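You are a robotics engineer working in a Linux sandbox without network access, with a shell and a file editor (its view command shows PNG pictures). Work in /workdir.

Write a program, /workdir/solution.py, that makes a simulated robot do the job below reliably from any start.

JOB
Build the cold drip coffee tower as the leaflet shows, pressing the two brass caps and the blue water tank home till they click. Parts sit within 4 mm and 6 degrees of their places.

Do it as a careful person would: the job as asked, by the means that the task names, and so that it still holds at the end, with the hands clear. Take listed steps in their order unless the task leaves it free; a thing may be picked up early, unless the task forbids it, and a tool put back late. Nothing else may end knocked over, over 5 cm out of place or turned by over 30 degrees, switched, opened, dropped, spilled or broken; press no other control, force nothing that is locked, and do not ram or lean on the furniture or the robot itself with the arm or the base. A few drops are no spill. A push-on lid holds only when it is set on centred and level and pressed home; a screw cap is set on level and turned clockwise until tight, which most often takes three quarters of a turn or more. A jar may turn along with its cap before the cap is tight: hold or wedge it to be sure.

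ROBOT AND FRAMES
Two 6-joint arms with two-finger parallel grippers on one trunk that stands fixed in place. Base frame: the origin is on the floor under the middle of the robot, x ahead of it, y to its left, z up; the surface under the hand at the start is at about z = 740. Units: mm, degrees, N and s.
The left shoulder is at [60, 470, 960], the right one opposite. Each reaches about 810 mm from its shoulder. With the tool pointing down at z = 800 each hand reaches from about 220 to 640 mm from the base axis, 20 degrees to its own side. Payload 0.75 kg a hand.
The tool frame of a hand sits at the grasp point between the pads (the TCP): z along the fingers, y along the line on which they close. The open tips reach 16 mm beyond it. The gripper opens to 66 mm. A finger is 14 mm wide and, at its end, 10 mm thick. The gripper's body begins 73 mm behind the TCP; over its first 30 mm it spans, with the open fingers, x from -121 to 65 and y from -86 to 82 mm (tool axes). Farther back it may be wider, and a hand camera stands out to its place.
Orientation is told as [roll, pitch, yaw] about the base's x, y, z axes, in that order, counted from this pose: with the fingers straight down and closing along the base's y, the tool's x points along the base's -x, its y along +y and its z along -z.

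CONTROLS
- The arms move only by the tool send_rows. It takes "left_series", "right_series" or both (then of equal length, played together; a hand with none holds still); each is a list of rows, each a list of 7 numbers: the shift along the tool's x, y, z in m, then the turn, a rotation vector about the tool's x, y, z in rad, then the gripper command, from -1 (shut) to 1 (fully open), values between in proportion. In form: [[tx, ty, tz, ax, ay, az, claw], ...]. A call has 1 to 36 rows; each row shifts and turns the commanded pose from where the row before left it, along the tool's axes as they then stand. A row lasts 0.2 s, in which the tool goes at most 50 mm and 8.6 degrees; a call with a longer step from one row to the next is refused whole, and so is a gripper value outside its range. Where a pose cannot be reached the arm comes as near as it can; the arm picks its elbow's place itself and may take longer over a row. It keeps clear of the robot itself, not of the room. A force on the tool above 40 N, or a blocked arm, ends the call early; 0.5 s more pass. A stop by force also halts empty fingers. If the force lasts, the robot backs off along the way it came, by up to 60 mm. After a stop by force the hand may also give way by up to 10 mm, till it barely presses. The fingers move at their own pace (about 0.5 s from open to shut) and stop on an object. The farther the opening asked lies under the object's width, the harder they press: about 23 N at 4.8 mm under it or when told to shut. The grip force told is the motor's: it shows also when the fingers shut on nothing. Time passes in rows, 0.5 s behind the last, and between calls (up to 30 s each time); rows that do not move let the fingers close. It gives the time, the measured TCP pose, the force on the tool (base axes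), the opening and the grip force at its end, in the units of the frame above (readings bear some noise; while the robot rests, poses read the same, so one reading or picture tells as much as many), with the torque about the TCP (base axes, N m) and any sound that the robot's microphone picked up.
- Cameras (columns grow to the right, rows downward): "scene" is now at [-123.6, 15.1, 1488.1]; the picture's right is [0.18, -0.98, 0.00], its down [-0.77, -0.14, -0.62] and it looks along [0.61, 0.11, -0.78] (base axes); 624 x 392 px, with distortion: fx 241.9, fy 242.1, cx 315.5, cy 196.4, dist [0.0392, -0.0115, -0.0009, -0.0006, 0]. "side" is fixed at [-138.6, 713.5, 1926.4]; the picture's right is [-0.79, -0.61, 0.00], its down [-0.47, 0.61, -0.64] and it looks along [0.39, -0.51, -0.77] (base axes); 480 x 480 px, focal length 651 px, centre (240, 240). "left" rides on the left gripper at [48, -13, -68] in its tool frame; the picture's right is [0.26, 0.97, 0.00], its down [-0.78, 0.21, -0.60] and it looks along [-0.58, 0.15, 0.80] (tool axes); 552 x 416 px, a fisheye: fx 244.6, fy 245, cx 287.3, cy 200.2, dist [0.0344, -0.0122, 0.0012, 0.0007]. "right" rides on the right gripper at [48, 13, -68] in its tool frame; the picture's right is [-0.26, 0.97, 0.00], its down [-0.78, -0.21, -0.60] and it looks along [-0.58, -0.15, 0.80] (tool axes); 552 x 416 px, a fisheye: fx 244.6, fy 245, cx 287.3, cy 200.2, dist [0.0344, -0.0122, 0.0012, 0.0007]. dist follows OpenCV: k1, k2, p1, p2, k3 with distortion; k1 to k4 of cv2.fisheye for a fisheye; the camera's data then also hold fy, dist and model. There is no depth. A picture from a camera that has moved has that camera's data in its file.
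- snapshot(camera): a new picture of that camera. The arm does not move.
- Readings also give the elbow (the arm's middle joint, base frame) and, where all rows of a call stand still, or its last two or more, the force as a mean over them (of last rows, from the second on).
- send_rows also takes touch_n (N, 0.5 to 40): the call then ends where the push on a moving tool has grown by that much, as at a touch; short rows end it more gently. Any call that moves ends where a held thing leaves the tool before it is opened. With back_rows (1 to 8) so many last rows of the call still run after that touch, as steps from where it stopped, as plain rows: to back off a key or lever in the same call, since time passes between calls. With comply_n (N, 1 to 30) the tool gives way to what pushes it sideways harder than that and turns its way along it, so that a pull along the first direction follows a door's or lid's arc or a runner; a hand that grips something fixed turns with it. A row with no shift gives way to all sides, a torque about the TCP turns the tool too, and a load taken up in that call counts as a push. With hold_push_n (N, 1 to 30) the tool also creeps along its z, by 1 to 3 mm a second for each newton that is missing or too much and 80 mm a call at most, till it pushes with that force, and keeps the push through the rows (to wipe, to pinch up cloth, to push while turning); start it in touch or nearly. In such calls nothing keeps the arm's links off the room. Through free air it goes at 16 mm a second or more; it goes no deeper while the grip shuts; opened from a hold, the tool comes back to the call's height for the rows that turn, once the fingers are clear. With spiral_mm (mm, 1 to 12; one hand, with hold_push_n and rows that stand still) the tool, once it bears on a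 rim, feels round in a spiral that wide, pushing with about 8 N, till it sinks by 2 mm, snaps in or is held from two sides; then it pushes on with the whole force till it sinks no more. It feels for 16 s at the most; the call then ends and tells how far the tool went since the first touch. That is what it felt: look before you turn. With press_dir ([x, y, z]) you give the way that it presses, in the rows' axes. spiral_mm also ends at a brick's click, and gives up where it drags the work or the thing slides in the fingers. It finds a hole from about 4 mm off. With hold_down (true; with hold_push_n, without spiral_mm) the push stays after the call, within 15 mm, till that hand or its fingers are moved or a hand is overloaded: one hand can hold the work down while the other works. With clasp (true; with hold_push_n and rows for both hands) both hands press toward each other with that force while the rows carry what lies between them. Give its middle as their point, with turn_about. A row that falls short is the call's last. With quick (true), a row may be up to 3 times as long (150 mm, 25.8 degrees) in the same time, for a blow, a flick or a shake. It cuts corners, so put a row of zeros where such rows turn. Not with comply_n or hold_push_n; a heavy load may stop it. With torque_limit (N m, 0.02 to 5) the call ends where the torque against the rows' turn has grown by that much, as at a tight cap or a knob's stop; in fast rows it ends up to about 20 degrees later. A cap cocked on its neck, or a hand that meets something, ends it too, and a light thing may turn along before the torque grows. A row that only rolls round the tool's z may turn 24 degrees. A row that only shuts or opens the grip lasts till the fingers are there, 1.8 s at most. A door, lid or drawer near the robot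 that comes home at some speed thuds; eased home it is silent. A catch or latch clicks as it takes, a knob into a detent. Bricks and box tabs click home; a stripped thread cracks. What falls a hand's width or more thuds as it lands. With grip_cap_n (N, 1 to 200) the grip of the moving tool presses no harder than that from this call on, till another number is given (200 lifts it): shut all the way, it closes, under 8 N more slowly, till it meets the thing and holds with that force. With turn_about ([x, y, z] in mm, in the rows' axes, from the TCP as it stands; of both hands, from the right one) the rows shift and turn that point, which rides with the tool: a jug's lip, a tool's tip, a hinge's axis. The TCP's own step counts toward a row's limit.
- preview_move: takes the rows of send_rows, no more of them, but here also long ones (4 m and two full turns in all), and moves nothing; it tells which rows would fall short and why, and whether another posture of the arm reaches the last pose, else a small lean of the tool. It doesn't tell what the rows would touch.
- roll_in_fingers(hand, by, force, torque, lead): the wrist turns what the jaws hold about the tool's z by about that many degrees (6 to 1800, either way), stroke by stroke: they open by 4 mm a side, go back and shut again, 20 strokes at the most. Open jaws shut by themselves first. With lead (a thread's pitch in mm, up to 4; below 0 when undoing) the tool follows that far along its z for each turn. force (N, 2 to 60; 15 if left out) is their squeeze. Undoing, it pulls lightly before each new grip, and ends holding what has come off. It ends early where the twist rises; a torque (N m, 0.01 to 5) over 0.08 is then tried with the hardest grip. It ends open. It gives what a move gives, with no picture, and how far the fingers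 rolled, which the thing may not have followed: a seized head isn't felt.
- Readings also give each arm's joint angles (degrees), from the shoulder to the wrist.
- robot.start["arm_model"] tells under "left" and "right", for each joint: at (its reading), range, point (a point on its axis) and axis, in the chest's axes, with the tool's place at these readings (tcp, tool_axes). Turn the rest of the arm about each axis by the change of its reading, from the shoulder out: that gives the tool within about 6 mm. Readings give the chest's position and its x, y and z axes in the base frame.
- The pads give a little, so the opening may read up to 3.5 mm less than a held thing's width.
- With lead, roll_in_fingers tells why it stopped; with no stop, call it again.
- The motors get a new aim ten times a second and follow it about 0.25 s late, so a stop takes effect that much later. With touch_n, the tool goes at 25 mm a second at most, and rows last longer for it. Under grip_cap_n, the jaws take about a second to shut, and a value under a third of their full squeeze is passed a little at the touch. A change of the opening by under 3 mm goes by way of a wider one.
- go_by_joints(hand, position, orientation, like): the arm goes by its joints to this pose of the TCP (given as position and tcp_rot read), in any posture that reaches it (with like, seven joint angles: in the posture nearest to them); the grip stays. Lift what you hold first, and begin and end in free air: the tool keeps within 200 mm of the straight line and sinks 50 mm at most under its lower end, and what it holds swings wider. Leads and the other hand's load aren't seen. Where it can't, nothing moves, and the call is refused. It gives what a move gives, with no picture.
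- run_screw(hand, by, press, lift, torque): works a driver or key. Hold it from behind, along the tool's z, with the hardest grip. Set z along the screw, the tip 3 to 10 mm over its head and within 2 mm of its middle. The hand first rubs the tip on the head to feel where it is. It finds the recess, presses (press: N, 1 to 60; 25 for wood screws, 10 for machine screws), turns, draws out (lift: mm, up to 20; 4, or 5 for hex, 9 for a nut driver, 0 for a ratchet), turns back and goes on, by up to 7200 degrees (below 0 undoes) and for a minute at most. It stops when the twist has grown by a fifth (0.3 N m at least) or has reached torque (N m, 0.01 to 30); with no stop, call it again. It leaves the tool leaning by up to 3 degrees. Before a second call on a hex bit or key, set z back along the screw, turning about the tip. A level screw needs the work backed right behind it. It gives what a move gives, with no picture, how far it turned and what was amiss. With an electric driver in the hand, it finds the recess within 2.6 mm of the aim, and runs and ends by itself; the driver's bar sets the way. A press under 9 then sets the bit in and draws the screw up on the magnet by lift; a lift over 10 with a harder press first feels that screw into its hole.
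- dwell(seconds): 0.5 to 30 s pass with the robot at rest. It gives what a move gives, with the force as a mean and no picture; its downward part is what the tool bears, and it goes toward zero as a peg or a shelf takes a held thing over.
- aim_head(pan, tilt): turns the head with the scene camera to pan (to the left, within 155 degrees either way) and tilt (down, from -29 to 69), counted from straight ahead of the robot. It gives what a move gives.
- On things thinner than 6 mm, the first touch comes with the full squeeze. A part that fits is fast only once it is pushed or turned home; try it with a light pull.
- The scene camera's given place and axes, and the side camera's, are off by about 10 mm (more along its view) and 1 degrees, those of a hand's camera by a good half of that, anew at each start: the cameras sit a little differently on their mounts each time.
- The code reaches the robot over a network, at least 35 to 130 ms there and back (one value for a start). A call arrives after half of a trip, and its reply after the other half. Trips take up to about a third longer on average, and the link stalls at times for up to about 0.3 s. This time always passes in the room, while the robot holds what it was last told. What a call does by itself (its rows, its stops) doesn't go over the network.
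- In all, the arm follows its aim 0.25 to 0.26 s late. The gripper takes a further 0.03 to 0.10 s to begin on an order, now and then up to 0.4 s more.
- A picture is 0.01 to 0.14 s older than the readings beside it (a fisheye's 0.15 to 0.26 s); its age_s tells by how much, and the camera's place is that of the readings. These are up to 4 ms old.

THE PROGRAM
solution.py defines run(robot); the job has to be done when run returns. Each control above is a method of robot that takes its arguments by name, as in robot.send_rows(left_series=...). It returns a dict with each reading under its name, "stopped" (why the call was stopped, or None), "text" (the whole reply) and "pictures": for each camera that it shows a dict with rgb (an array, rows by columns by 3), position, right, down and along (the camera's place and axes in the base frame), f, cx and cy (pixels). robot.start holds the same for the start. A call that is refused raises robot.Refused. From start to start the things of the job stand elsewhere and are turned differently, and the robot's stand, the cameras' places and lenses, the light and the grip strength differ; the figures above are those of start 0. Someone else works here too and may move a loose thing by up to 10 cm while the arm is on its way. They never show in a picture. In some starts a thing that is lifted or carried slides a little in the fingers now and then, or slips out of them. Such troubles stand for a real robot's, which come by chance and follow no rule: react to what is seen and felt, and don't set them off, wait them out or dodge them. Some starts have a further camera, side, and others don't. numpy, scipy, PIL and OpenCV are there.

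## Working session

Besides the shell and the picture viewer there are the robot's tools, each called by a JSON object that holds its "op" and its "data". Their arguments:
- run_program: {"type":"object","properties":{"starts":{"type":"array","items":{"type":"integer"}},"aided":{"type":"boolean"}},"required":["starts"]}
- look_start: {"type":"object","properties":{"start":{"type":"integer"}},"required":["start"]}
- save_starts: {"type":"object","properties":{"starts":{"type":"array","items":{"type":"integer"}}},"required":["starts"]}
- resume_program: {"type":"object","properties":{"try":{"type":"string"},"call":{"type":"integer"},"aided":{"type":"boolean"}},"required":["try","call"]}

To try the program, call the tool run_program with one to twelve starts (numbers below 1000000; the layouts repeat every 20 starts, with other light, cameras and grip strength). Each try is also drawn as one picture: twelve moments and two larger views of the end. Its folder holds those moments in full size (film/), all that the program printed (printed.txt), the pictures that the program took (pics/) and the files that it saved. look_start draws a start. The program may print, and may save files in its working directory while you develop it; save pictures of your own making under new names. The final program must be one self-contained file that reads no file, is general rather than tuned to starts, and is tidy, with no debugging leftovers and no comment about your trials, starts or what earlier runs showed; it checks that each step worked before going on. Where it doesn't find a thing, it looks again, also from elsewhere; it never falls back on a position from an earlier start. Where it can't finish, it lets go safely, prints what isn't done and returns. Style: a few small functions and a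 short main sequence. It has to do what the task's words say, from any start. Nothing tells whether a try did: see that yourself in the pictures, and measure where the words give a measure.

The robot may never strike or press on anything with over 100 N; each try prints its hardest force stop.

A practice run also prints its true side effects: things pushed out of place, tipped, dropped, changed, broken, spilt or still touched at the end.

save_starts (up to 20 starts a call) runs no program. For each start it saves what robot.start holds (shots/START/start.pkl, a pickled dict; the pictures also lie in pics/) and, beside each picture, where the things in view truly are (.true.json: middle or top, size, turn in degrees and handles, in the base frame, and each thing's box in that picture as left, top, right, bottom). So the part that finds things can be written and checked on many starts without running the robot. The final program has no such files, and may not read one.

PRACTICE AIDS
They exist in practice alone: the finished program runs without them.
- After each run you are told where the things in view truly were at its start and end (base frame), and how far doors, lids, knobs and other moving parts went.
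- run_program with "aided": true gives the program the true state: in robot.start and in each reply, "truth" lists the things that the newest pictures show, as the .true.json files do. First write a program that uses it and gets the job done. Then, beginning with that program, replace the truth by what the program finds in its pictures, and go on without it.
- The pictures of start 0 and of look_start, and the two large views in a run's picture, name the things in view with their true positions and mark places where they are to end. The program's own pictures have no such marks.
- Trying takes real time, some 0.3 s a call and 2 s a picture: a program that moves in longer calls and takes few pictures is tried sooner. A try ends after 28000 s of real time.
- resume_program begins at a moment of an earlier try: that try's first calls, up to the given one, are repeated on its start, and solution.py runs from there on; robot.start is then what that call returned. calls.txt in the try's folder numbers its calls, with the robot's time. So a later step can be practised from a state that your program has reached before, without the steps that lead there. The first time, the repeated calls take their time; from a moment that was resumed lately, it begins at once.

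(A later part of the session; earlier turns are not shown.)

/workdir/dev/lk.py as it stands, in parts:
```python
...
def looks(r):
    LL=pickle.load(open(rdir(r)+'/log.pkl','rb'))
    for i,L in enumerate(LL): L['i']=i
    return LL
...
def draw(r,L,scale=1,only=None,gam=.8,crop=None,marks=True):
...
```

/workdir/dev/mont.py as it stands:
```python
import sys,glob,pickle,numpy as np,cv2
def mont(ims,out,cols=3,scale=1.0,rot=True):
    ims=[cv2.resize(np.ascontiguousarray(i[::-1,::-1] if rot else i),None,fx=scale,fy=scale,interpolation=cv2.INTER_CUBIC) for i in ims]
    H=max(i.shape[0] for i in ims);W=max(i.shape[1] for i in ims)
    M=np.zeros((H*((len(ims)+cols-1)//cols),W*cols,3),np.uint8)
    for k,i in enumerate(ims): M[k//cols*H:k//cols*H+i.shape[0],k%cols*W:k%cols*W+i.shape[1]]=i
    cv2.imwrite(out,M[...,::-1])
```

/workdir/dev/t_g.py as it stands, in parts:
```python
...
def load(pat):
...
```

{"op": "run_program", "data": {"starts": [492,493,494,495,496,497,498,499,500,501,502,503]}}

```text
start 492: the program ran to its end; ended at 1002 s after 599 calls; force stops 0; side effects: none; picture: runs/056_start492/film.png
truly, at the start (base frame, mm): coffee tower base middle [400.0, 14.0, 759.0], turned -130.0 degrees; dark tower post middle [527.0, 366.0, 811.0], turned -90.0 degrees; pale tower post middle [526.0, 250.0, 802.0], turned -90.0 degrees; dark tower post middle [526.0, 308.0, 811.0], turned -90.0 degrees; pale tower post middle [526.0, 192.0, 802.0], turned -90.0 degrees; dark tower shelf middle [503.0, -321.0, 758.0], turned -95.0 degrees; pale tower shelf middle [593.0, -329.0, 758.0], turned -95.0 degrees; small glass beaker middle [665.0, 60.0, 775.0], turned -82.0 degrees; amber coffee funnel middle [574.0, 29.0, 770.0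], turned 34.0 degrees; steel filter disc middle [339.0, 428.0, 754.0], turned 94.0 degrees; white drip dish middle [354.0, 238.0, 748.0], turned 85.0 degrees; brass drip nozzle middle [507.0, -165.0, 757.0], turned 76.0 degrees; wooden tank lid middle [675.0, 165.0, 753.0], turned -6.0 degrees; brass post cap middle [355.0, -465.0, 750.0], turned 113.0 degrees; brass post cap middle [451.0, -151.0, 750.0], turned -63.0 degrees; blue water tank middle [349.0, -211.0, 776.0], turned -65.0 degrees
truly, at the end (base frame, mm): coffee tower base middle [400.0, 14.0, 759.0], turned -130.0 degrees; dark tower post middle [446.0, 70.0, 819.0], turned -116.0 degrees; pale tower post middle [446.0, 70.0, 911.0], turned -107.0 degrees; dark tower post middle [354.0, -41.0, 819.0], turned -138.0 degrees; pale tower post middle [354.0, -41.0, 911.0], turned -149.0 degrees; dark tower shelf middle [399.0, 14.0, 856.0], turned -130.0 degrees; pale tower shelf middle [400.0, 14.0, 945.0], turned -130.0 degrees; small glass beaker middle [400.0, 13.0, 795.0], turned -4.0 degrees; amber coffee funnel middle [399.0, 14.0, 873.0], turned 31.0 degrees; steel filter disc middle [399.0, 13.0, 880.0], turned 64.0 degrees; white drip dish middle [399.0, 13.0, 904.0], turned 60.0 degrees; brass drip nozzle middle [401.0, 15.0, 948.0], turned 85.0 degrees; wooden tank lid middle [400.0, 14.0, 1033.0], turned -26.0 degrees; brass post cap middle [446.0, 70.0, 960.0], turned -80.0 degrees; brass post cap middle [354.0, -41.0, 960.0], turned -31.0 degrees; blue water tank middle [401.0, 15.0, 991.0], turned -121.0 degrees

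start 493: the program ran to its end; ended at 1068 s after 631 calls; force stops 0; side effects: none; picture: runs/056_start493/film.png
truly, at the start (base frame, mm): coffee tower base middle [426.0, -82.0, 759.0], turned -10.0 degrees; dark tower post middle [557.0, 268.0, 811.0], turned -98.0 degrees; pale tower post middle [542.0, 153.0, 802.0], turned -98.0 degrees; dark tower post middle [549.0, 211.0, 811.0], turned -98.0 degrees; pale tower post middle [534.0, 96.0, 802.0], turned -98.0 degrees; dark tower shelf middle [504.0, -398.0, 758.0], turned -97.0 degrees; pale tower shelf middle [593.0, -409.0, 758.0], turned -97.0 degrees; small glass beaker middle [374.0, 60.0, 775.0], turned -136.0 degrees; amber coffee funnel middle [444.0, 178.0, 770.0], turned -9.0 degrees; steel filter disc middle [431.0, 284.0, 754.0], turned -17.0 degrees; white drip dish middle [662.0, 179.0, 748.0], turned 12.0 degrees; brass drip nozzle middle [464.0, -249.0, 757.0], turned 175.0 degrees; wooden tank lid middle [604.0, 380.0, 753.0], turned -121.0 degrees; brass post cap middle [342.0, -194.0, 750.0], turned 31.0 degrees; brass post cap middle [421.0, -186.0, 750.0], turned 63.0 degrees; blue water tank middle [297.0, -445.0, 776.0], turned 16.0 degrees
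truly, at the end (base frame, mm): coffee tower base middle [426.0, -82.0, 759.0], turned -10.0 degrees; dark tower post middle [497.0, -94.0, 819.0], turned -43.0 degrees; pale tower post middle [355.0, -69.0, 911.0], turned -119.0 degrees; dark tower post middle [356.0, -69.0, 819.0], turned -96.0 degrees; pale tower post middle [497.0, -95.0, 911.0], turned 176.0 degrees; dark tower shelf middle [427.0, -81.0, 856.0], turned 170.0 degrees; pale tower shelf middle [426.0, -83.0, 945.0], turned 170.0 degrees; small glass beaker middle [428.0, -82.0, 795.0], turned -145.0 degrees; amber coffee funnel middle [428.0, -82.0, 873.0], turned -93.0 degrees; steel filter disc middle [428.0, -82.0, 880.0], turned -134.0 degrees; white drip dish middle [428.0, -82.0, 904.0], turned -15.0 degrees; brass drip nozzle middle [427.0, -82.0, 948.0], turned 133.0 degrees; wooden tank lid middle [428.0, -82.0, 1033.0], turned -98.0 degrees; brass post cap middle [497.0, -95.0, 960.0], turned 53.0 degrees; brass post cap middle [355.0, -69.0, 960.0], turned -107.0 degrees; blue water tank middle [427.0, -82.0, 991.0], turned -44.0 degrees

start 494: the program ran to its end; ended at 969 s after 556 calls; force stops 0; side effects: none; picture: runs/056_start494/film.png
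truly, at the start (base frame, mm): coffee tower base middle [422.0, -30.0, 759.0], turned 142.0 degrees; dark tower post middle [556.0, 327.0, 811.0], turned -90.0 degrees; pale tower post middle [556.0, 211.0, 802.0], turned -90.0 degrees; dark tower post middle [556.0, 269.0, 811.0], turned -90.0 degrees; pale tower post middle [556.0, 153.0, 802.0], turned -90.0 degrees; dark tower shelf middle [482.0, -367.0, 758.0], turned -84.0 degrees; pale tower shelf middle [572.0, -359.0, 758.0], turned -84.0 degrees; small glass beaker middle [429.0, 132.0, 775.0], turned 141.0 degrees; amber coffee funnel middle [383.0, 279.0, 770.0], turned 36.0 degrees; steel filter disc middle [484.0, 289.0, 754.0], turned 17.0 degrees; white drip dish middle [448.0, 403.0, 748.0], turned 163.0 degrees; brass drip nozzle middle [553.0, -198.0, 757.0], turned 20.0 degrees; wooden tank lid middle [650.0, 247.0, 753.0], turned 72.0 degrees; brass post cap middle [336.0, -215.0, 750.0], turned 61.0 degrees; brass post cap middle [290.0, -188.0, 750.0], turned -75.0 degrees; blue water tank middle [312.0, -373.0, 776.0], turned -23.0 degrees
truly, at the end (base frame, mm): coffee tower base middle [422.0, -30.0, 759.0], turned 142.0 degrees; dark tower post middle [479.0, -75.0, 819.0], turned -78.0 degrees; pale tower post middle [366.0, 14.0, 911.0], turned -112.0 degrees; dark tower post middle [366.0, 14.0, 819.0], turned -90.0 degrees; pale tower post middle [479.0, -75.0, 911.0], turned 180.0 degrees; dark tower shelf middle [423.0, -30.0, 856.0], turned -38.0 degrees; pale tower shelf middle [423.0, -31.0, 945.0], turned 142.0 degrees; small glass beaker middle [423.0, -30.0, 795.0], turned 136.0 degrees; amber coffee funnel middle [423.0, -31.0, 873.0], turned -22.0 degrees; steel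 filter disc middle [421.0, -31.0, 880.0], turned -22.0 degrees; white drip dish middle [423.0, -32.0, 904.0], turned 83.0 degrees; brass drip nozzle middle [423.0, -30.0, 948.0], turned 42.0 degrees; wooden tank lid middle [422.0, -30.0, 1033.0], turned 39.0 degrees; brass post cap middle [479.0, -75.0, 960.0], turned 86.0 degrees; brass post cap middle [366.0, 14.0, 960.0], turned -40.0 degrees; blue water tank middle [423.0, -30.0, 991.0], turned 99.0 degrees

start 495: the program ran to its end; ended at 1174 s after 707 calls; force stops 0; side effects: none; picture: runs/056_start495/film.png
truly, at the start (base frame, mm): coffee tower base middle [476.0, -115.0, 759.0], turned -89.0 degrees; dark tower post middle [509.0, 332.0, 811.0], turned -73.0 degrees; pale tower post middle [542.0, 221.0, 802.0], turned -73.0 degrees; dark tower post middle [525.0, 277.0, 811.0], turned -73.0 degrees; pale tower post middle [558.0, 166.0, 802.0], turned -73.0 degrees; dark tower shelf middle [489.0, -374.0, 758.0], turned -91.0 degrees; pale tower shelf middle [579.0, -376.0, 758.0], turned -91.0 degrees; small glass beaker middle [357.0, 126.0, 775.0], turned 83.0 degrees; amber coffee funnel middle [544.0, 40.0, 770.0], turned 17.0 degrees; steel filter disc middle [398.0, 41.0, 754.0], turned -168.0 degrees; white drip dish middle [695.0, 205.0, 748.0], turned -155.0 degrees; brass drip nozzle middle [336.0, -147.0, 757.0], turned 15.0 degrees; wooden tank lid middle [454.0, 424.0, 753.0], turned 78.0 degrees; brass post cap middle [340.0, -207.0, 750.0], turned 48.0 degrees; brass post cap middle [289.0, -361.0, 750.0], turned -148.0 degrees; blue water tank middle [395.0, -476.0, 776.0], turned -13.0 degrees
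truly, at the end (base frame, mm): coffee tower base middle [476.0, -115.0, 759.0], turned -89.0 degrees; dark tower post middle [475.0, -42.0, 819.0], turned -86.0 degrees; pale tower post middle [475.0, -42.0, 911.0], turned -71.0 degrees; dark tower post middle [478.0, -187.0, 819.0], turned -110.0 degrees; pale tower post middle [478.0, -187.0, 911.0], turned -114.0 degrees; dark tower shelf middle [477.0, -114.0, 856.0], turned -89.0 degrees; pale tower shelf middle [477.0, -114.0, 945.0], turned -89.0 degrees; small glass beaker middle [477.0, -114.0, 795.0], turned 62.0 degrees; amber coffee funnel middle [478.0, -114.0, 873.0], turned 35.0 degrees; steel filter disc middle [479.0, -114.0, 880.0], turned -145.0 degrees; white drip dish middle [479.0, -114.0, 904.0], turned -160.0 degrees; brass drip nozzle middle [478.0, -114.0, 948.0], turned -7.0 degrees; wooden tank lid middle [479.0, -115.0, 1033.0], turned 167.0 degrees; brass post cap middle [475.0, -42.0, 960.0], turned 1.0 degrees; brass post cap middle [478.0, -187.0, 960.0], turned -146.0 degrees; blue water tank middle [478.0, -114.0, 991.0], turned 9.0 degrees

start 496: the program ran to its end; ended at 1098 s after 659 calls; force stops 0; side effects: none; picture: runs/056_start496/film.png
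truly, at the start (base frame, mm): coffee tower base middle [366.0, -6.0, 759.0], turned 106.0 degrees; dark tower post middle [556.0, 327.0, 811.0], turned -90.0 degrees; pale tower post middle [556.0, 211.0, 802.0], turned -90.0 degrees; dark tower post middle [556.0, 269.0, 811.0], turned -90.0 degrees; pale tower post middle [556.0, 153.0, 802.0], turned -90.0 degrees; dark tower shelf middle [493.0, -334.0, 758.0], turned -69.0 degrees; pale tower shelf middle [578.0, -303.0, 758.0], turned -69.0 degrees; small glass beaker middle [401.0, 187.0, 775.0], turned 157.0 degrees; amber coffee funnel middle [512.0, -13.0, 770.0], turned -66.0 degrees; steel filter disc middle [679.0, 181.0, 754.0], turned 96.0 degrees; white drip dish middle [600.0, 53.0, 748.0], turned -3.0 degrees; brass drip nozzle middle [366.0, -208.0, 757.0], turned -122.0 degrees; wooden tank lid middle [440.0, 303.0, 753.0], turned -55.0 degrees; brass post cap middle [459.0, -204.0, 750.0], turned -75.0 degrees; brass post cap middle [586.0, -79.0, 750.0], turned 131.0 degrees; blue water tank middle [290.0, -383.0, 776.0], turned -142.0 degrees
truly, at the end (base frame, mm): coffee tower base middle [366.0, -6.0, 759.0], turned 106.0 degrees; dark tower post middle [386.0, -75.0, 819.0], turned -114.0 degrees; pale tower post middle [386.0, -75.0, 911.0], turned -112.0 degrees; dark tower post middle [346.0, 63.0, 819.0], turned -96.0 degrees; pale tower post middle [346.0, 63.0, 911.0], turned -119.0 degrees; dark tower shelf middle [366.0, -5.0, 856.0], turned -74.0 degrees; pale tower shelf middle [366.0, -6.0, 945.0], turned -74.0 degrees; small glass beaker middle [365.0, -7.0, 795.0], turned 135.0 degrees; amber coffee funnel middle [366.0, -6.0, 873.0], turned -49.0 degrees; steel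 filter disc middle [365.0, -4.0, 880.0], turned 83.0 degrees; white drip dish middle [367.0, -6.0, 904.0], turned -19.0 degrees; brass drip nozzle middle [366.0, -6.0, 948.0], turned -104.0 degrees; wooden tank lid middle [366.0, -6.0, 1033.0], turned -58.0 degrees; brass post cap middle [386.0, -75.0, 960.0], turned -62.0 degrees; brass post cap middle [346.0, 63.0, 960.0], turned 164.0 degrees; blue water tank middle [366.0, -6.0, 991.0], turned 163.0 degrees

start 497: the program ran to its end; ended at 1507 s after 859 calls; force stops 0; side effects: none; picture: runs/056_start497/film.png
truly, at the start (base frame, mm): coffee tower base middle [500.0, -135.0, 759.0], turned -180.0 degrees; dark tower post middle [657.0, 242.0, 811.0], turned -73.0 degrees; pale tower post middle [691.0, 131.0, 802.0], turned -73.0 degrees; dark tower post middle [674.0, 187.0, 811.0], turned -73.0 degrees; pale tower post middle [708.0, 76.0, 802.0], turned -73.0 degrees; dark tower shelf middle [497.0, -353.0, 758.0], turned -91.0 degrees; pale tower shelf middle [587.0, -354.0, 758.0], turned -91.0 degrees; small glass beaker middle [321.0, -118.0, 775.0], turned 83.0 degrees; amber coffee funnel middle [402.0, 274.0, 770.0], turned 119.0 degrees; steel filter disc middle [528.0, 173.0, 754.0], turned 35.0 degrees; white drip dish middle [295.0, 311.0, 748.0], turned -18.0 degrees; brass drip nozzle middle [339.0, 29.0, 757.0], turned 7.0 degrees; wooden tank lid middle [655.0, 427.0, 753.0], turned 44.0 degrees; brass post cap middle [424.0, -232.0, 750.0], turned 8.0 degrees; brass post cap middle [604.0, 5.0, 750.0], turned 170.0 degrees; blue water tank middle [326.0, -409.0, 776.0], turned -38.0 degrees
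truly, at the end (base frame, mm): coffee tower base middle [500.0, -135.0, 759.0], turned -180.0 degrees; dark tower post middle [428.0, -135.0, 819.0], turned -113.0 degrees; pale tower post middle [428.0, -135.0, 911.0], turned -110.0 degrees; dark tower post middle [572.0, -134.0, 819.0], turned -156.0 degrees; pale tower post middle [572.0, -134.0, 911.0], turned 121.0 degrees; dark tower shelf middle [501.0, -135.0, 856.0], turned -180.0 degrees; pale tower shelf middle [500.0, -135.0, 945.0], turned -179.0 degrees; small glass beaker middle [500.0, -136.0, 795.0], turned 62.0 degrees; amber coffee funnel middle [502.0, -134.0, 873.0], turned -32.0 degrees; steel filter disc middle [501.0, -135.0, 880.0], turned -16.0 degrees; white drip dish middle [502.0, -135.0, 904.0], turned -144.0 degrees; brass drip nozzle middle [500.0, -135.0, 948.0], turned -22.0 degrees; wooden tank lid middle [501.0, -134.0, 1033.0], turned -28.0 degrees; brass post cap middle [428.0, -135.0, 960.0], turned 158.0 degrees; brass post cap middle [572.0, -134.0, 960.0], turned -118.0 degrees; blue water tank middle [500.0, -135.0, 991.0], turned -86.0 degrees
lid: it is not where it was

start 498: the program ran to its end; ended at 1112 s after 647 calls; force stops 0; side effects: none; picture: runs/056_start498/film.png
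truly, at the start (base frame, mm): coffee tower base middle [446.0, -71.0, 759.0], turned 14.0 degrees; dark tower post middle [642.0, 202.0, 811.0], turned -94.0 degrees; pale tower post middle [634.0, 86.0, 802.0], turned -94.0 degrees; dark tower post middle [638.0, 144.0, 811.0], turned -94.0 degrees; pale tower post middle [629.0, 29.0, 802.0], turned -94.0 degrees; dark tower shelf middle [490.0, -395.0, 758.0], turned -87.0 degrees; pale tower shelf middle [580.0, -390.0, 758.0], turned -87.0 degrees; small glass beaker middle [422.0, 350.0, 775.0], turned -96.0 degrees; amber coffee funnel middle [410.0, 77.0, 770.0], turned -83.0 degrees; steel filter disc middle [347.0, 298.0, 754.0], turned -8.0 degrees; white drip dish middle [653.0, 299.0, 748.0], turned -124.0 degrees; brass drip nozzle middle [411.0, -528.0, 757.0], turned 18.0 degrees; wooden tank lid middle [550.0, 86.0, 753.0], turned 95.0 degrees; brass post cap middle [284.0, -371.0, 750.0], turned 105.0 degrees; brass post cap middle [321.0, -276.0, 750.0], turned -6.0 degrees; blue water tank middle [326.0, -364.0, 773.0], turned 93.0 degrees
truly, at the end (base frame, mm): coffee tower base middle [446.0, -71.0, 759.0], turned 14.0 degrees; dark tower post middle [516.0, -53.0, 819.0], turned -138.0 degrees; pale tower post middle [516.0, -53.0, 911.0], turned -105.0 degrees; dark tower post middle [376.0, -88.0, 819.0], turned -85.0 degrees; pale tower post middle [376.0, -88.0, 911.0], turned -109.0 degrees; dark tower shelf middle [447.0, -71.0, 856.0], turned -166.0 degrees; pale tower shelf middle [447.0, -70.0, 945.0], turned -166.0 degrees; small glass beaker middle [447.0, -72.0, 795.0], turned 149.0 degrees; amber coffee funnel middle [447.0, -70.0, 873.0], turned -99.0 degrees; steel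 filter disc middle [449.0, -69.0, 880.0], turned -125.0 degrees; white drip dish middle [448.0, -70.0, 904.0], turned -171.0 degrees; brass drip nozzle middle [447.0, -69.0, 948.0], turned 149.0 degrees; wooden tank lid middle [447.0, -69.0, 1033.0], turned 133.0 degrees; brass post cap middle [376.0, -88.0, 960.0], turned 132.0 degrees; brass post cap middle [516.0, -53.0, 960.0], turned 95.0 degrees; blue water tank middle [447.0, -69.0, 991.0], turned -27.0 degrees

start 499: the program ran to its end; ended at 1098 s after 640 calls; force stops 0; side effects: none; picture: runs/056_start499/film.png
truly, at the start (base frame, mm): coffee tower base middle [444.0, -105.0, 759.0], turned -89.0 degrees; dark tower post middle [540.0, 239.0, 811.0], turned -88.0 degrees; pale tower post middle [543.0, 123.0, 802.0], turned -88.0 degrees; dark tower post middle [541.0, 181.0, 811.0], turned -88.0 degrees; pale tower post middle [545.0, 65.0, 802.0], turned -88.0 degrees; dark tower shelf middle [476.0, -368.0, 758.0], turned -90.0 degrees; pale tower shelf middle [566.0, -368.0, 758.0], turned -90.0 degrees; small glass beaker middle [321.0, 34.0, 775.0], turned -157.0 degrees; amber coffee funnel middle [637.0, 6.0, 770.0], turned 56.0 degrees; steel filter disc middle [589.0, 343.0, 754.0], turned -9.0 degrees; white drip dish middle [449.0, 73.0, 748.0], turned 130.0 degrees; brass drip nozzle middle [298.0, -490.0, 757.0], turned -175.0 degrees; wooden tank lid middle [665.0, 135.0, 753.0], turned 42.0 degrees; brass post cap middle [542.0, -144.0, 750.0], turned 39.0 degrees; brass post cap middle [583.0, -189.0, 750.0], turned 106.0 degrees; blue water tank middle [314.0, -129.0, 776.0], turned -63.0 degrees
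truly, at the end (base frame, mm): coffee tower base middle [444.0, -105.0, 759.0], turned -89.0 degrees; dark tower post middle [442.0, -33.0, 819.0], turned -100.0 degrees; pale tower post middle [443.0, -33.0, 911.0], turned -88.0 degrees; dark tower post middle [446.0, -177.0, 819.0], turned -30.0 degrees; pale tower post middle [446.0, -176.0, 911.0], turned -38.0 degrees; dark tower shelf middle [444.0, -104.0, 856.0], turned -89.0 degrees; pale tower shelf middle [444.0, -105.0, 945.0], turned -89.0 degrees; small glass beaker middle [445.0, -104.0, 795.0], turned 178.0 degrees; amber coffee funnel middle [444.0, -105.0, 873.0], turned 132.0 degrees; steel filter disc middle [443.0, -106.0, 880.0], turned -86.0 degrees; white drip dish middle [444.0, -106.0, 904.0], turned 78.0 degrees; brass drip nozzle middle [443.0, -106.0, 948.0], turned -146.0 degrees; wooden tank lid middle [442.0, -105.0, 1033.0], turned 42.0 degrees; brass post cap middle [446.0, -176.0, 960.0], turned -28.0 degrees; brass post cap middle [443.0, -33.0, 960.0], turned 119.0 degrees; blue water tank middle [443.0, -106.0, 991.0], turned -78.0 degrees

start 500: the program ran to its end; ended at 1233 s after 694 calls; force stops 0; side effects: none; picture: runs/056_start500/film.png
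truly, at the start (base frame, mm): coffee tower base middle [426.0, -60.0, 759.0], turned -90.0 degrees; dark tower post middle [630.0, 231.0, 811.0], turned -80.0 degrees; pale tower post middle [650.0, 117.0, 802.0], turned -80.0 degrees; dark tower post middle [640.0, 174.0, 811.0], turned -80.0 degrees; pale tower post middle [660.0, 60.0, 802.0], turned -80.0 degrees; dark tower shelf middle [504.0, -348.0, 758.0], turned -90.0 degrees; pale tower shelf middle [594.0, -349.0, 758.0], turned -90.0 degrees; small glass beaker middle [313.0, -184.0, 775.0], turned 157.0 degrees; amber coffee funnel middle [355.0, 420.0, 770.0], turned -51.0 degrees; steel filter disc middle [348.0, 276.0, 754.0], turned -102.0 degrees; white drip dish middle [535.0, 8.0, 748.0], turned 24.0 degrees; brass drip nozzle middle [358.0, -313.0, 753.0], turned 148.0 degrees; wooden tank lid middle [553.0, 127.0, 753.0], turned -175.0 degrees; brass post cap middle [310.0, -64.0, 750.0], turned -24.0 degrees; brass post cap middle [596.0, -111.0, 750.0], turned 174.0 degrees; blue water tank middle [272.0, -365.0, 768.0], turned -112.0 degrees
truly, at the end (base frame, mm): coffee tower base middle [426.0, -60.0, 759.0], turned -90.0 degrees; dark tower post middle [426.0, -132.0, 819.0], turned -129.0 degrees; pale tower post middle [426.0, -132.0, 911.0], turned -104.0 degrees; dark tower post middle [426.0, 12.0, 819.0], turned -101.0 degrees; pale tower post middle [426.0, 12.0, 911.0], turned -168.0 degrees; dark tower shelf middle [427.0, -59.0, 856.0], turned -90.0 degrees; pale tower shelf middle [426.0, -60.0, 945.0], turned -90.0 degrees; small glass beaker middle [427.0, -60.0, 795.0], turned 160.0 degrees; amber coffee funnel middle [427.0, -60.0, 873.0], turned -178.0 degrees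; steel filter disc middle [428.0, -61.0, 880.0], turned 144.0 degrees; white drip dish middle [428.0, -61.0, 904.0], turned 61.0 degrees; brass drip nozzle middle [427.0, -59.0, 948.0], turned 66.0 degrees; wooden tank lid middle [427.0, -60.0, 1033.0], turned 142.0 degrees; brass post cap middle [426.0, -132.0, 960.0], turned -106.0 degrees; brass post cap middle [426.0, 12.0, 960.0], turned 178.0 degrees; blue water tank middle [427.0, -59.0, 991.0], turned 59.0 degrees
nozzle: stopped in row 9 (right hand): the held thing left the tool; the commanded pose is now the measured one

start 501: the program ran to its end; ended at 960 s after 561 calls; force stops 0; side effects: none; picture: runs/056_start501/film.png
truly, at the start (base frame, mm): coffee tower base middle [369.0, 48.0, 759.0], turned -89.0 degrees; dark tower post middle [684.0, 284.0, 811.0], turned -115.0 degrees; pale tower post middle [635.0, 179.0, 802.0], turned -115.0 degrees; dark tower post middle [660.0, 232.0, 811.0], turned -115.0 degrees; pale tower post middle [611.0, 127.0, 802.0], turned -115.0 degrees; dark tower shelf middle [472.0, -329.0, 758.0], turned -85.0 degrees; pale tower shelf middle [561.0, -321.0, 758.0], turned -85.0 degrees; small glass beaker middle [395.0, -154.0, 775.0], turned -90.0 degrees; amber coffee funnel middle [586.0, 22.0, 770.0], turned 172.0 degrees; steel filter disc middle [379.0, 245.0, 754.0], turned -4.0 degrees; white drip dish middle [314.0, -152.0, 748.0], turned -92.0 degrees; brass drip nozzle middle [502.0, -97.0, 757.0], turned 140.0 degrees; wooden tank lid middle [482.0, 254.0, 753.0], turned 80.0 degrees; brass post cap middle [530.0, 79.0, 750.0], turned 172.0 degrees; brass post cap middle [493.0, -153.0, 750.0], turned 77.0 degrees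; blue water tank middle [287.0, -288.0, 776.0], turned -41.0 degrees
truly, at the end (base frame, mm): coffee tower base middle [369.0, 48.0, 759.0], turned -89.0 degrees; dark tower post middle [367.0, 120.0, 819.0], turned 173.0 degrees; pale tower post middle [367.0, 120.0, 911.0], turned -105.0 degrees; dark tower post middle [371.0, -24.0, 819.0], turned -154.0 degrees; pale tower post middle [371.0, -24.0, 911.0], turned -149.0 degrees; dark tower shelf middle [369.0, 48.0, 856.0], turned -89.0 degrees; pale tower shelf middle [369.0, 48.0, 945.0], turned -89.0 degrees; small glass beaker middle [369.0, 49.0, 795.0], turned -68.0 degrees; amber coffee funnel middle [368.0, 48.0, 873.0], turned 146.0 degrees; steel filter disc middle [368.0, 48.0, 880.0], turned -21.0 degrees; white drip dish middle [367.0, 49.0, 904.0], turned -100.0 degrees; brass drip nozzle middle [370.0, 49.0, 948.0], turned -178.0 degrees; wooden tank lid middle [370.0, 48.0, 1033.0], turned 52.0 degrees; brass post cap middle [367.0, 120.0, 960.0], turned -157.0 degrees; brass post cap middle [371.0, -24.0, 960.0], turned 87.0 degrees; blue water tank middle [370.0, 49.0, 991.0], turned 91.0 degrees

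start 502: the program ran to its end; ended at 1023 s after 629 calls; force stops 0; side effects: none; picture: runs/056_start502/film.png
truly, at the start (base frame, mm): coffee tower base middle [536.0, -26.0, 759.0], turned 87.0 degrees; dark tower post middle [664.0, 318.0, 811.0], turned -90.0 degrees; pale tower post middle [663.0, 202.0, 802.0], turned -90.0 degrees; dark tower post middle [663.0, 260.0, 811.0], turned -90.0 degrees; pale tower post middle [662.0, 144.0, 802.0], turned -90.0 degrees; dark tower shelf middle [480.0, -346.0, 758.0], turned -87.0 degrees; pale tower shelf middle [570.0, -341.0, 758.0], turned -87.0 degrees; small glass beaker middle [429.0, 243.0, 775.0], turned -88.0 degrees; amber coffee funnel middle [509.0, 401.0, 770.0], turned 64.0 degrees; steel filter disc middle [413.0, 78.0, 754.0], turned 26.0 degrees; white drip dish middle [407.0, -49.0, 748.0], turned -135.0 degrees; brass drip nozzle middle [304.0, -147.0, 757.0], turned -41.0 degrees; wooden tank lid middle [325.0, 264.0, 753.0], turned -134.0 degrees; brass post cap middle [421.0, -189.0, 750.0], turned -24.0 degrees; brass post cap middle [325.0, -378.0, 750.0], turned 104.0 degrees; blue water tank middle [287.0, -66.0, 776.0], turned -26.0 degrees
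truly, at the end (base frame, mm): coffee tower base middle [536.0, -26.0, 759.0], turned 87.0 degrees; dark tower post middle [532.0, -98.0, 819.0], turned -70.0 degrees; pale tower post middle [533.0, -98.0, 911.0], turned -72.0 degrees; dark tower post middle [540.0, 45.0, 819.0], turned -100.0 degrees; pale tower post middle [540.0, 46.0, 911.0], turned -111.0 degrees; dark tower shelf middle [536.0, -26.0, 856.0], turned -93.0 degrees; pale tower shelf middle [536.0, -26.0, 945.0], turned 87.0 degrees; small glass beaker middle [537.0, -27.0, 795.0], turned -13.0 degrees; amber coffee funnel middle [537.0, -27.0, 873.0], turned 116.0 degrees; steel filter disc middle [538.0, -28.0, 880.0], turned 5.0 degrees; white drip dish middle [538.0, -26.0, 904.0], turned -174.0 degrees; brass drip nozzle middle [537.0, -25.0, 948.0], turned -129.0 degrees; wooden tank lid middle [537.0, -25.0, 1033.0], turned -39.0 degrees; brass post cap middle [533.0, -98.0, 960.0], turned -52.0 degrees; brass post cap middle [540.0, 46.0, 960.0], turned -157.0 degrees; blue water tank middle [537.0, -25.0, 991.0], turned -146.0 degrees

start 503: the program ran to its end; ended at 1052 s after 614 calls; force stops 0; side effects: none; picture: runs/056_start503/film.png
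truly, at the start (base frame, mm): coffee tower base middle [431.0, -85.0, 759.0], turned 108.0 degrees; dark tower post middle [579.0, 371.0, 811.0], turned -119.0 degrees; pale tower post middle [523.0, 269.0, 802.0], turned -119.0 degrees; dark tower post middle [551.0, 320.0, 811.0], turned -119.0 degrees; pale tower post middle [496.0, 218.0, 802.0], turned -119.0 degrees; dark tower shelf middle [469.0, -317.0, 758.0], turned -96.0 degrees; pale tower shelf middle [558.0, -326.0, 758.0], turned -96.0 degrees; small glass beaker middle [482.0, 103.0, 775.0], turned 5.0 degrees; amber coffee funnel middle [340.0, 415.0, 770.0], turned -98.0 degrees; steel filter disc middle [312.0, 279.0, 754.0], turned -18.0 degrees; white drip dish middle [386.0, 276.0, 748.0], turned 95.0 degrees; brass drip nozzle middle [291.0, 4.0, 757.0], turned 1.0 degrees; wooden tank lid middle [333.0, 170.0, 753.0], turned 106.0 degrees; brass post cap middle [588.0, -44.0, 750.0], turned 158.0 degrees; brass post cap middle [595.0, -92.0, 750.0], turned 96.0 degrees; blue water tank middle [365.0, -487.0, 776.0], turned -175.0 degrees
truly, at the end (base frame, mm): coffee tower base middle [431.0, -85.0, 759.0], turned 108.0 degrees; dark tower post middle [408.0, -17.0, 819.0], turned -102.0 degrees; pale tower post middle [408.0, -16.0, 911.0], turned -107.0 degrees; dark tower post middle [453.0, -154.0, 819.0], turned -62.0 degrees; pale tower post middle [453.0, -154.0, 911.0], turned -32.0 degrees; dark tower shelf middle [432.0, -85.0, 856.0], turned -72.0 degrees; pale tower shelf middle [431.0, -86.0, 945.0], turned -72.0 degrees; small glass beaker middle [430.0, -86.0, 795.0], turned -31.0 degrees; amber coffee funnel middle [432.0, -86.0, 873.0], turned -43.0 degrees;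 steel filter disc middle [432.0, -86.0, 880.0], turned 61.0 degrees; white drip dish middle [433.0, -86.0, 904.0], turned 174.0 degrees; brass drip nozzle middle [431.0, -86.0, 948.0], turned -4.0 degrees; wooden tank lid middle [431.0, -86.0, 1033.0], turned 91.0 degrees; brass post cap middle [453.0, -154.0, 960.0], turned 70.0 degrees; brass post cap middle [408.0, -16.0, 960.0], turned 82.0 degrees; blue water tank middle [431.0, -86.0, 991.0], turned -121.0 degrees
```

```bash
cd /workdir; cp main.py good_056.py; wc -c runs/056*/printed.txt | head -12; ls runs/056_start498 runs/056_start498/film | head -30 | tr '\n' ' '; cat dev/fe.py; cd dev; OPENBLAS_NUM_THREADS=1 python3 fe.py 047 051 053 2>&1 | tail -40 | cut -c1-150
```

```text
  0 runs/056_start492/printed.txt
  0 runs/056_start493/printed.txt
  0 runs/056_start494/printed.txt
  0 runs/056_start495/printed.txt
  0 runs/056_start496/printed.txt
 28 runs/056_start497/printed.txt
  0 runs/056_start498/printed.txt
  0 runs/056_start499/printed.txt
112 runs/056_start500/printed.txt
  0 runs/056_start501/printed.txt
  0 runs/056_start502/printed.txt
  0 runs/056_start503/printed.txt
runs/056_start498: calls.txt film film.png pics printed.txt solution.py  runs/056_start498/film: 00_0s.png 01_39s.png 02_84s.png 03_127s.png 04_192s.png 05_281s.png 06_349s.png 07_492s.png 08_680s.png 09_895s.png 10_994s.png 11_1112s.png "fe.py RUNS: final errors of the parts, from the base's axis and from what they rest on (last truth seen)"
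import sys,glob,pickle,numpy as np
from collections import defaultdict
def kname(n):
    w=n.split()
    if w[1]=='tower' and w[0] in('dark','pale'): return w[0]+' '+w[2]
    return 'filter' if 'filter' in n else w[-1]
PAR={'beaker':'base','dark shelf':'base','funnel':'dark shelf','filter':'funnel','dish':'funnel','pale shelf':'base','nozzle':'pale shelf','tank':'nozzle','lid':'tank'}
A,B,T=defaultdict(list),defaultdict(list),defaultdict(list)
for d in sorted(sum((glob.glob(f'/workdir/runs/{p}*') for p in sys.argv[1].split(',')),[])):
    last={}
    for l in pickle.load(open(d+'/log.pkl','rb')):
        for t in l['truth']: last[kname(t['name'])]=t
    if last['lid']['centre'][2]<1000: continue
    for k,p in PAR.items():
        c=np.array(last[k]['centre'][:2]); A[k].append(np.linalg.norm(c-last['base']['centre'][:2])); B[k].append(np.linalg.norm(c-last[p]['centre'][:2])); T[k].append(last[k]['tilt'])
for k in PAR: print(f'{k:11} n{len(A[k])} from base mean {np.mean(A[k]):.1f} top',np.sort(A[k])[-4:].round(1),f'from parent mean {np.mean(B[k]):.1f} top',np.sort(B[k])[-4:].round(1),'tilt max',max(T[k]))
beaker      n12 from base mean 1.1 top [1.4 1.4 1.4 2.2] from parent mean 1.1 top [1.4 1.4 1.4 2.2] tilt max 0
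dark shelf  n12 from base mean 0.7 top [1.  1.  1.4 1.4] from parent mean 0.7 top [1.  1.  1.4 1.4] tilt max 0
funnel      n12 from base mean 1.5 top [2.2 2.2 2.2 2.2] from parent mean 1.1 top [1.4 1.4 1.4 2. ] tilt max 0
filter      n12 from base mean 1.6 top [2.  2.2 2.2 3.2] from parent mean 1.1 top [1.4 1.4 2.  2.2] tilt max 0
dish        n12 from base mean 1.9 top [2.2 2.8 3.2 3.6] from parent mean 0.9 top [1.  1.4 1.4 2. ] tilt max 0
pale shelf  n12 from base mean 0.7 top [1.  1.  1.  1.4] from parent mean 0.7 top [1.  1.  1.  1.4] tilt max 0
nozzle      n12 from base mean 1.0 top [1.4 1.4 1.4 2.2] from parent mean 0.7 top [1. 1. 1. 1.] tilt max 0
tank        n12 from base mean 1.0 top [1.4 1.4 1.4 2.2] from parent mean 0.0 top [0. 0. 0. 0.] tilt max 0
lid         n12 from base mean 1.4 top [2.2 2.2 2.2 2.8] from parent mean 1.2 top [1.4 1.4 1.4 2.2] tilt max 0
```

View /workdir/runs/056_start500/film.png

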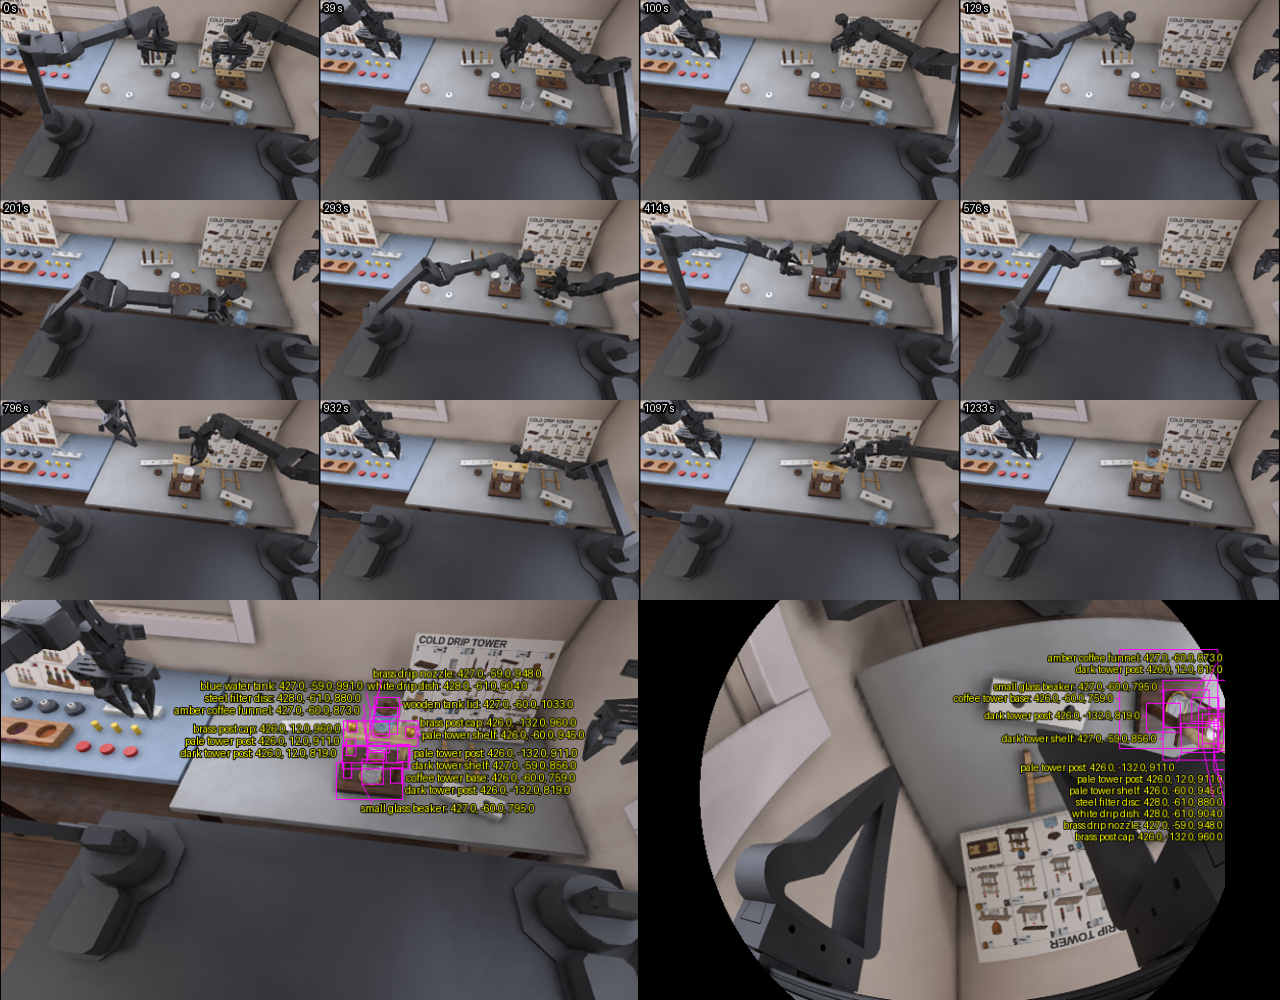

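```bash
cd /workdir/dev; OPENBLAS_NUM_THREADS=1 python3 fe.py 040,042,046,047,049,050,051,053,055 2>&1 | tail -12 | cut -c1-150; python3 - <<'E'
import glob,pickle,numpy as np
def kname(n):
    w=n.split()
    if w[1]=='tower' and w[0] in('dark','pale'): return w[0]+' '+w[2]
    return 'filter' if 'filter' in n else w[-1]
R=[];E=[]
for d in sorted(sum((glob.glob(f'/workdir/runs/{p}*') for p in '047,049,050,051,053,055'.split(',')),[])):
    last={}; LL=pickle.load(open(d+'/log.pkl','rb'))
    for l in LL:
        for t in l['truth']: last[kname(t['name'])]=t
    if last['lid']['centre'][2]<1000: continue
    R.append([np.subtract(last[k]['centre'][:2],last['base']['centre'][:2]) for k in ('dark shelf','funnel','filter','dish','pale shelf','nozzle','lid')])
    th={t[0]:t[1][:2,3] for t in LL[-1]['things']}
    E.append([th[k]-th['base'] for k in ('dark shelf','funnel','filter','dish','pale shelf','nozzle','lid')])
R=np.array(R,float);E=np.array(E); np.set_printoptions(precision=2,suppress=True,linewidth=160)
print(len(R),'true mean',R.mean(0).T,'sd',R.std(0).T,'belief mean',E.mean(0).T,'sd',E.std(0).T,'belief-truth sd',(E-R).std(0).T,sep='\n')
E
```

```text
beaker      n90 from base mean 1.2 top [2.2 2.2 2.2 2.2] from parent mean 1.2 top [2.2 2.2 2.2 2.2] tilt max 180
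dark shelf  n90 from base mean 0.7 top [1.4 1.4 1.4 1.4] from parent mean 0.7 top [1.4 1.4 1.4 1.4] tilt max 0
funnel      n90 from base mean 1.2 top [2.2 2.2 2.2 2.8] from parent mean 1.0 top [1.4 1.4 1.4 2. ] tilt max 0
filter      n90 from base mean 1.6 top [3.2 3.2 3.6 3.6] from parent mean 1.1 top [2.2 2.2 2.2 2.2] tilt max 0
dish        n90 from base mean 1.6 top [3.  3.2 3.2 3.6] from parent mean 1.0 top [1.4 1.4 2.  2.2] tilt max 0
pale shelf  n90 from base mean 0.7 top [1.4 1.4 1.4 1.4] from parent mean 0.7 top [1.4 1.4 1.4 1.4] tilt max 0
nozzle      n90 from base mean 1.1 top [2.2 2.2 2.2 2.2] from parent mean 0.7 top [1.4 1.4 1.4 1.4] tilt max 0
tank        n90 from base mean 1.1 top [2.2 2.2 2.2 2.2] from parent mean 0.0 top [0. 1. 1. 1.] tilt max 0
lid         n90 from base mean 1.5 top [3.2 3.2 3.2 3.2] from parent mean 0.9 top [1.4 1.4 2.  2.2] tilt max 8
59
true mean
[[ 0.41  0.73  0.61  0.95  0.24  0.29  0.44]
 [ 0.14 -0.07 -0.25 -0.47  0.05  0.17  0.  ]]
sd
[[0.56 0.86 1.16 1.06 0.53 0.76 1.11]
 [0.57 0.88 1.16 1.05 0.62 0.87 1.07]]
belief mean
[[ 0.45  0.8   0.78  1.04  0.28  0.4   0.65]
 [ 0.29 -0.08 -0.22 -0.33  0.09  0.32  0.16]]
sd
[[0.49 0.72 1.02 0.83 0.46 0.58 1.03]
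 [0.5  0.83 1.06 1.   0.5  0.7  0.99]]
belief-truth sd
[[0.46 0.45 0.51 0.48 0.48 0.55 0.61]
 [0.54 0.43 0.49 0.48 0.54 0.57 0.52]]
```

```bash
cd /workdir/dev; python3 - <<'E'
import glob,pickle
for d in sorted(glob.glob('/workdir/runs/0[345]*/log.pkl')):
    try: LL=pickle.load(open(d,'rb'))
    except Exception: continue
    s=[(i,t['tilt']) for i,l in enumerate(LL) for t in l['truth'] if 'beaker' in t['name']]
    if s and max(t for _,t in s)>20: print(d.split('/')[-2],[s[k] for k in range(len(s)) if k==0 or abs(s[k][1]-s[k-1][1])>20][:8],'last',s[-1])
E
```

```text
049_start404 [(0, 0), (67, 73), (132, 1)] last (356, 0)
054_start468 [(0, 0), (38, 90), (54, 179)] last (267, 180)
054_start471 [(0, 0), (49, 90), (60, 179)] last (250, 180)
054_start473 [(0, 0), (38, 30), (39, 0)] last (222, 0)
055_start480 [(0, 0), (43, 91), (65, 178)] last (278, 180)
055_start491 [(0, 0), (44, 90)] last (80, 90)
```

```bash
cd /workdir/dev; export OPENBLAS_NUM_THREADS=1; python3 - <<'E'
from lk import *
ims=[]
for r,c in (('054_start468',38),('054_start471',49),('055_start480',43)):
    LL=looks(r); L=[L for L in LL if L['fn']=='come_over' and L['i']>c and L['things'][L['focus']][0]=='beaker'][0]; print(r,L['i'],L['things'][L['focus']][1][:3,2])
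    ims+=[draw(r,L,1.6,crop=110,marks=0),draw(r,L,1.6,crop=110,only=[])]
mont(ims[::2]+ims[1::2],'/workdir/v/a.png',3)
E
```

```text
054_start468 50 [ 0.8 -0.5  0. ]
054_start471 56 [-1.  -0.1  0. ]
055_start480 45 [-0.1 -0.1  1. ]
```

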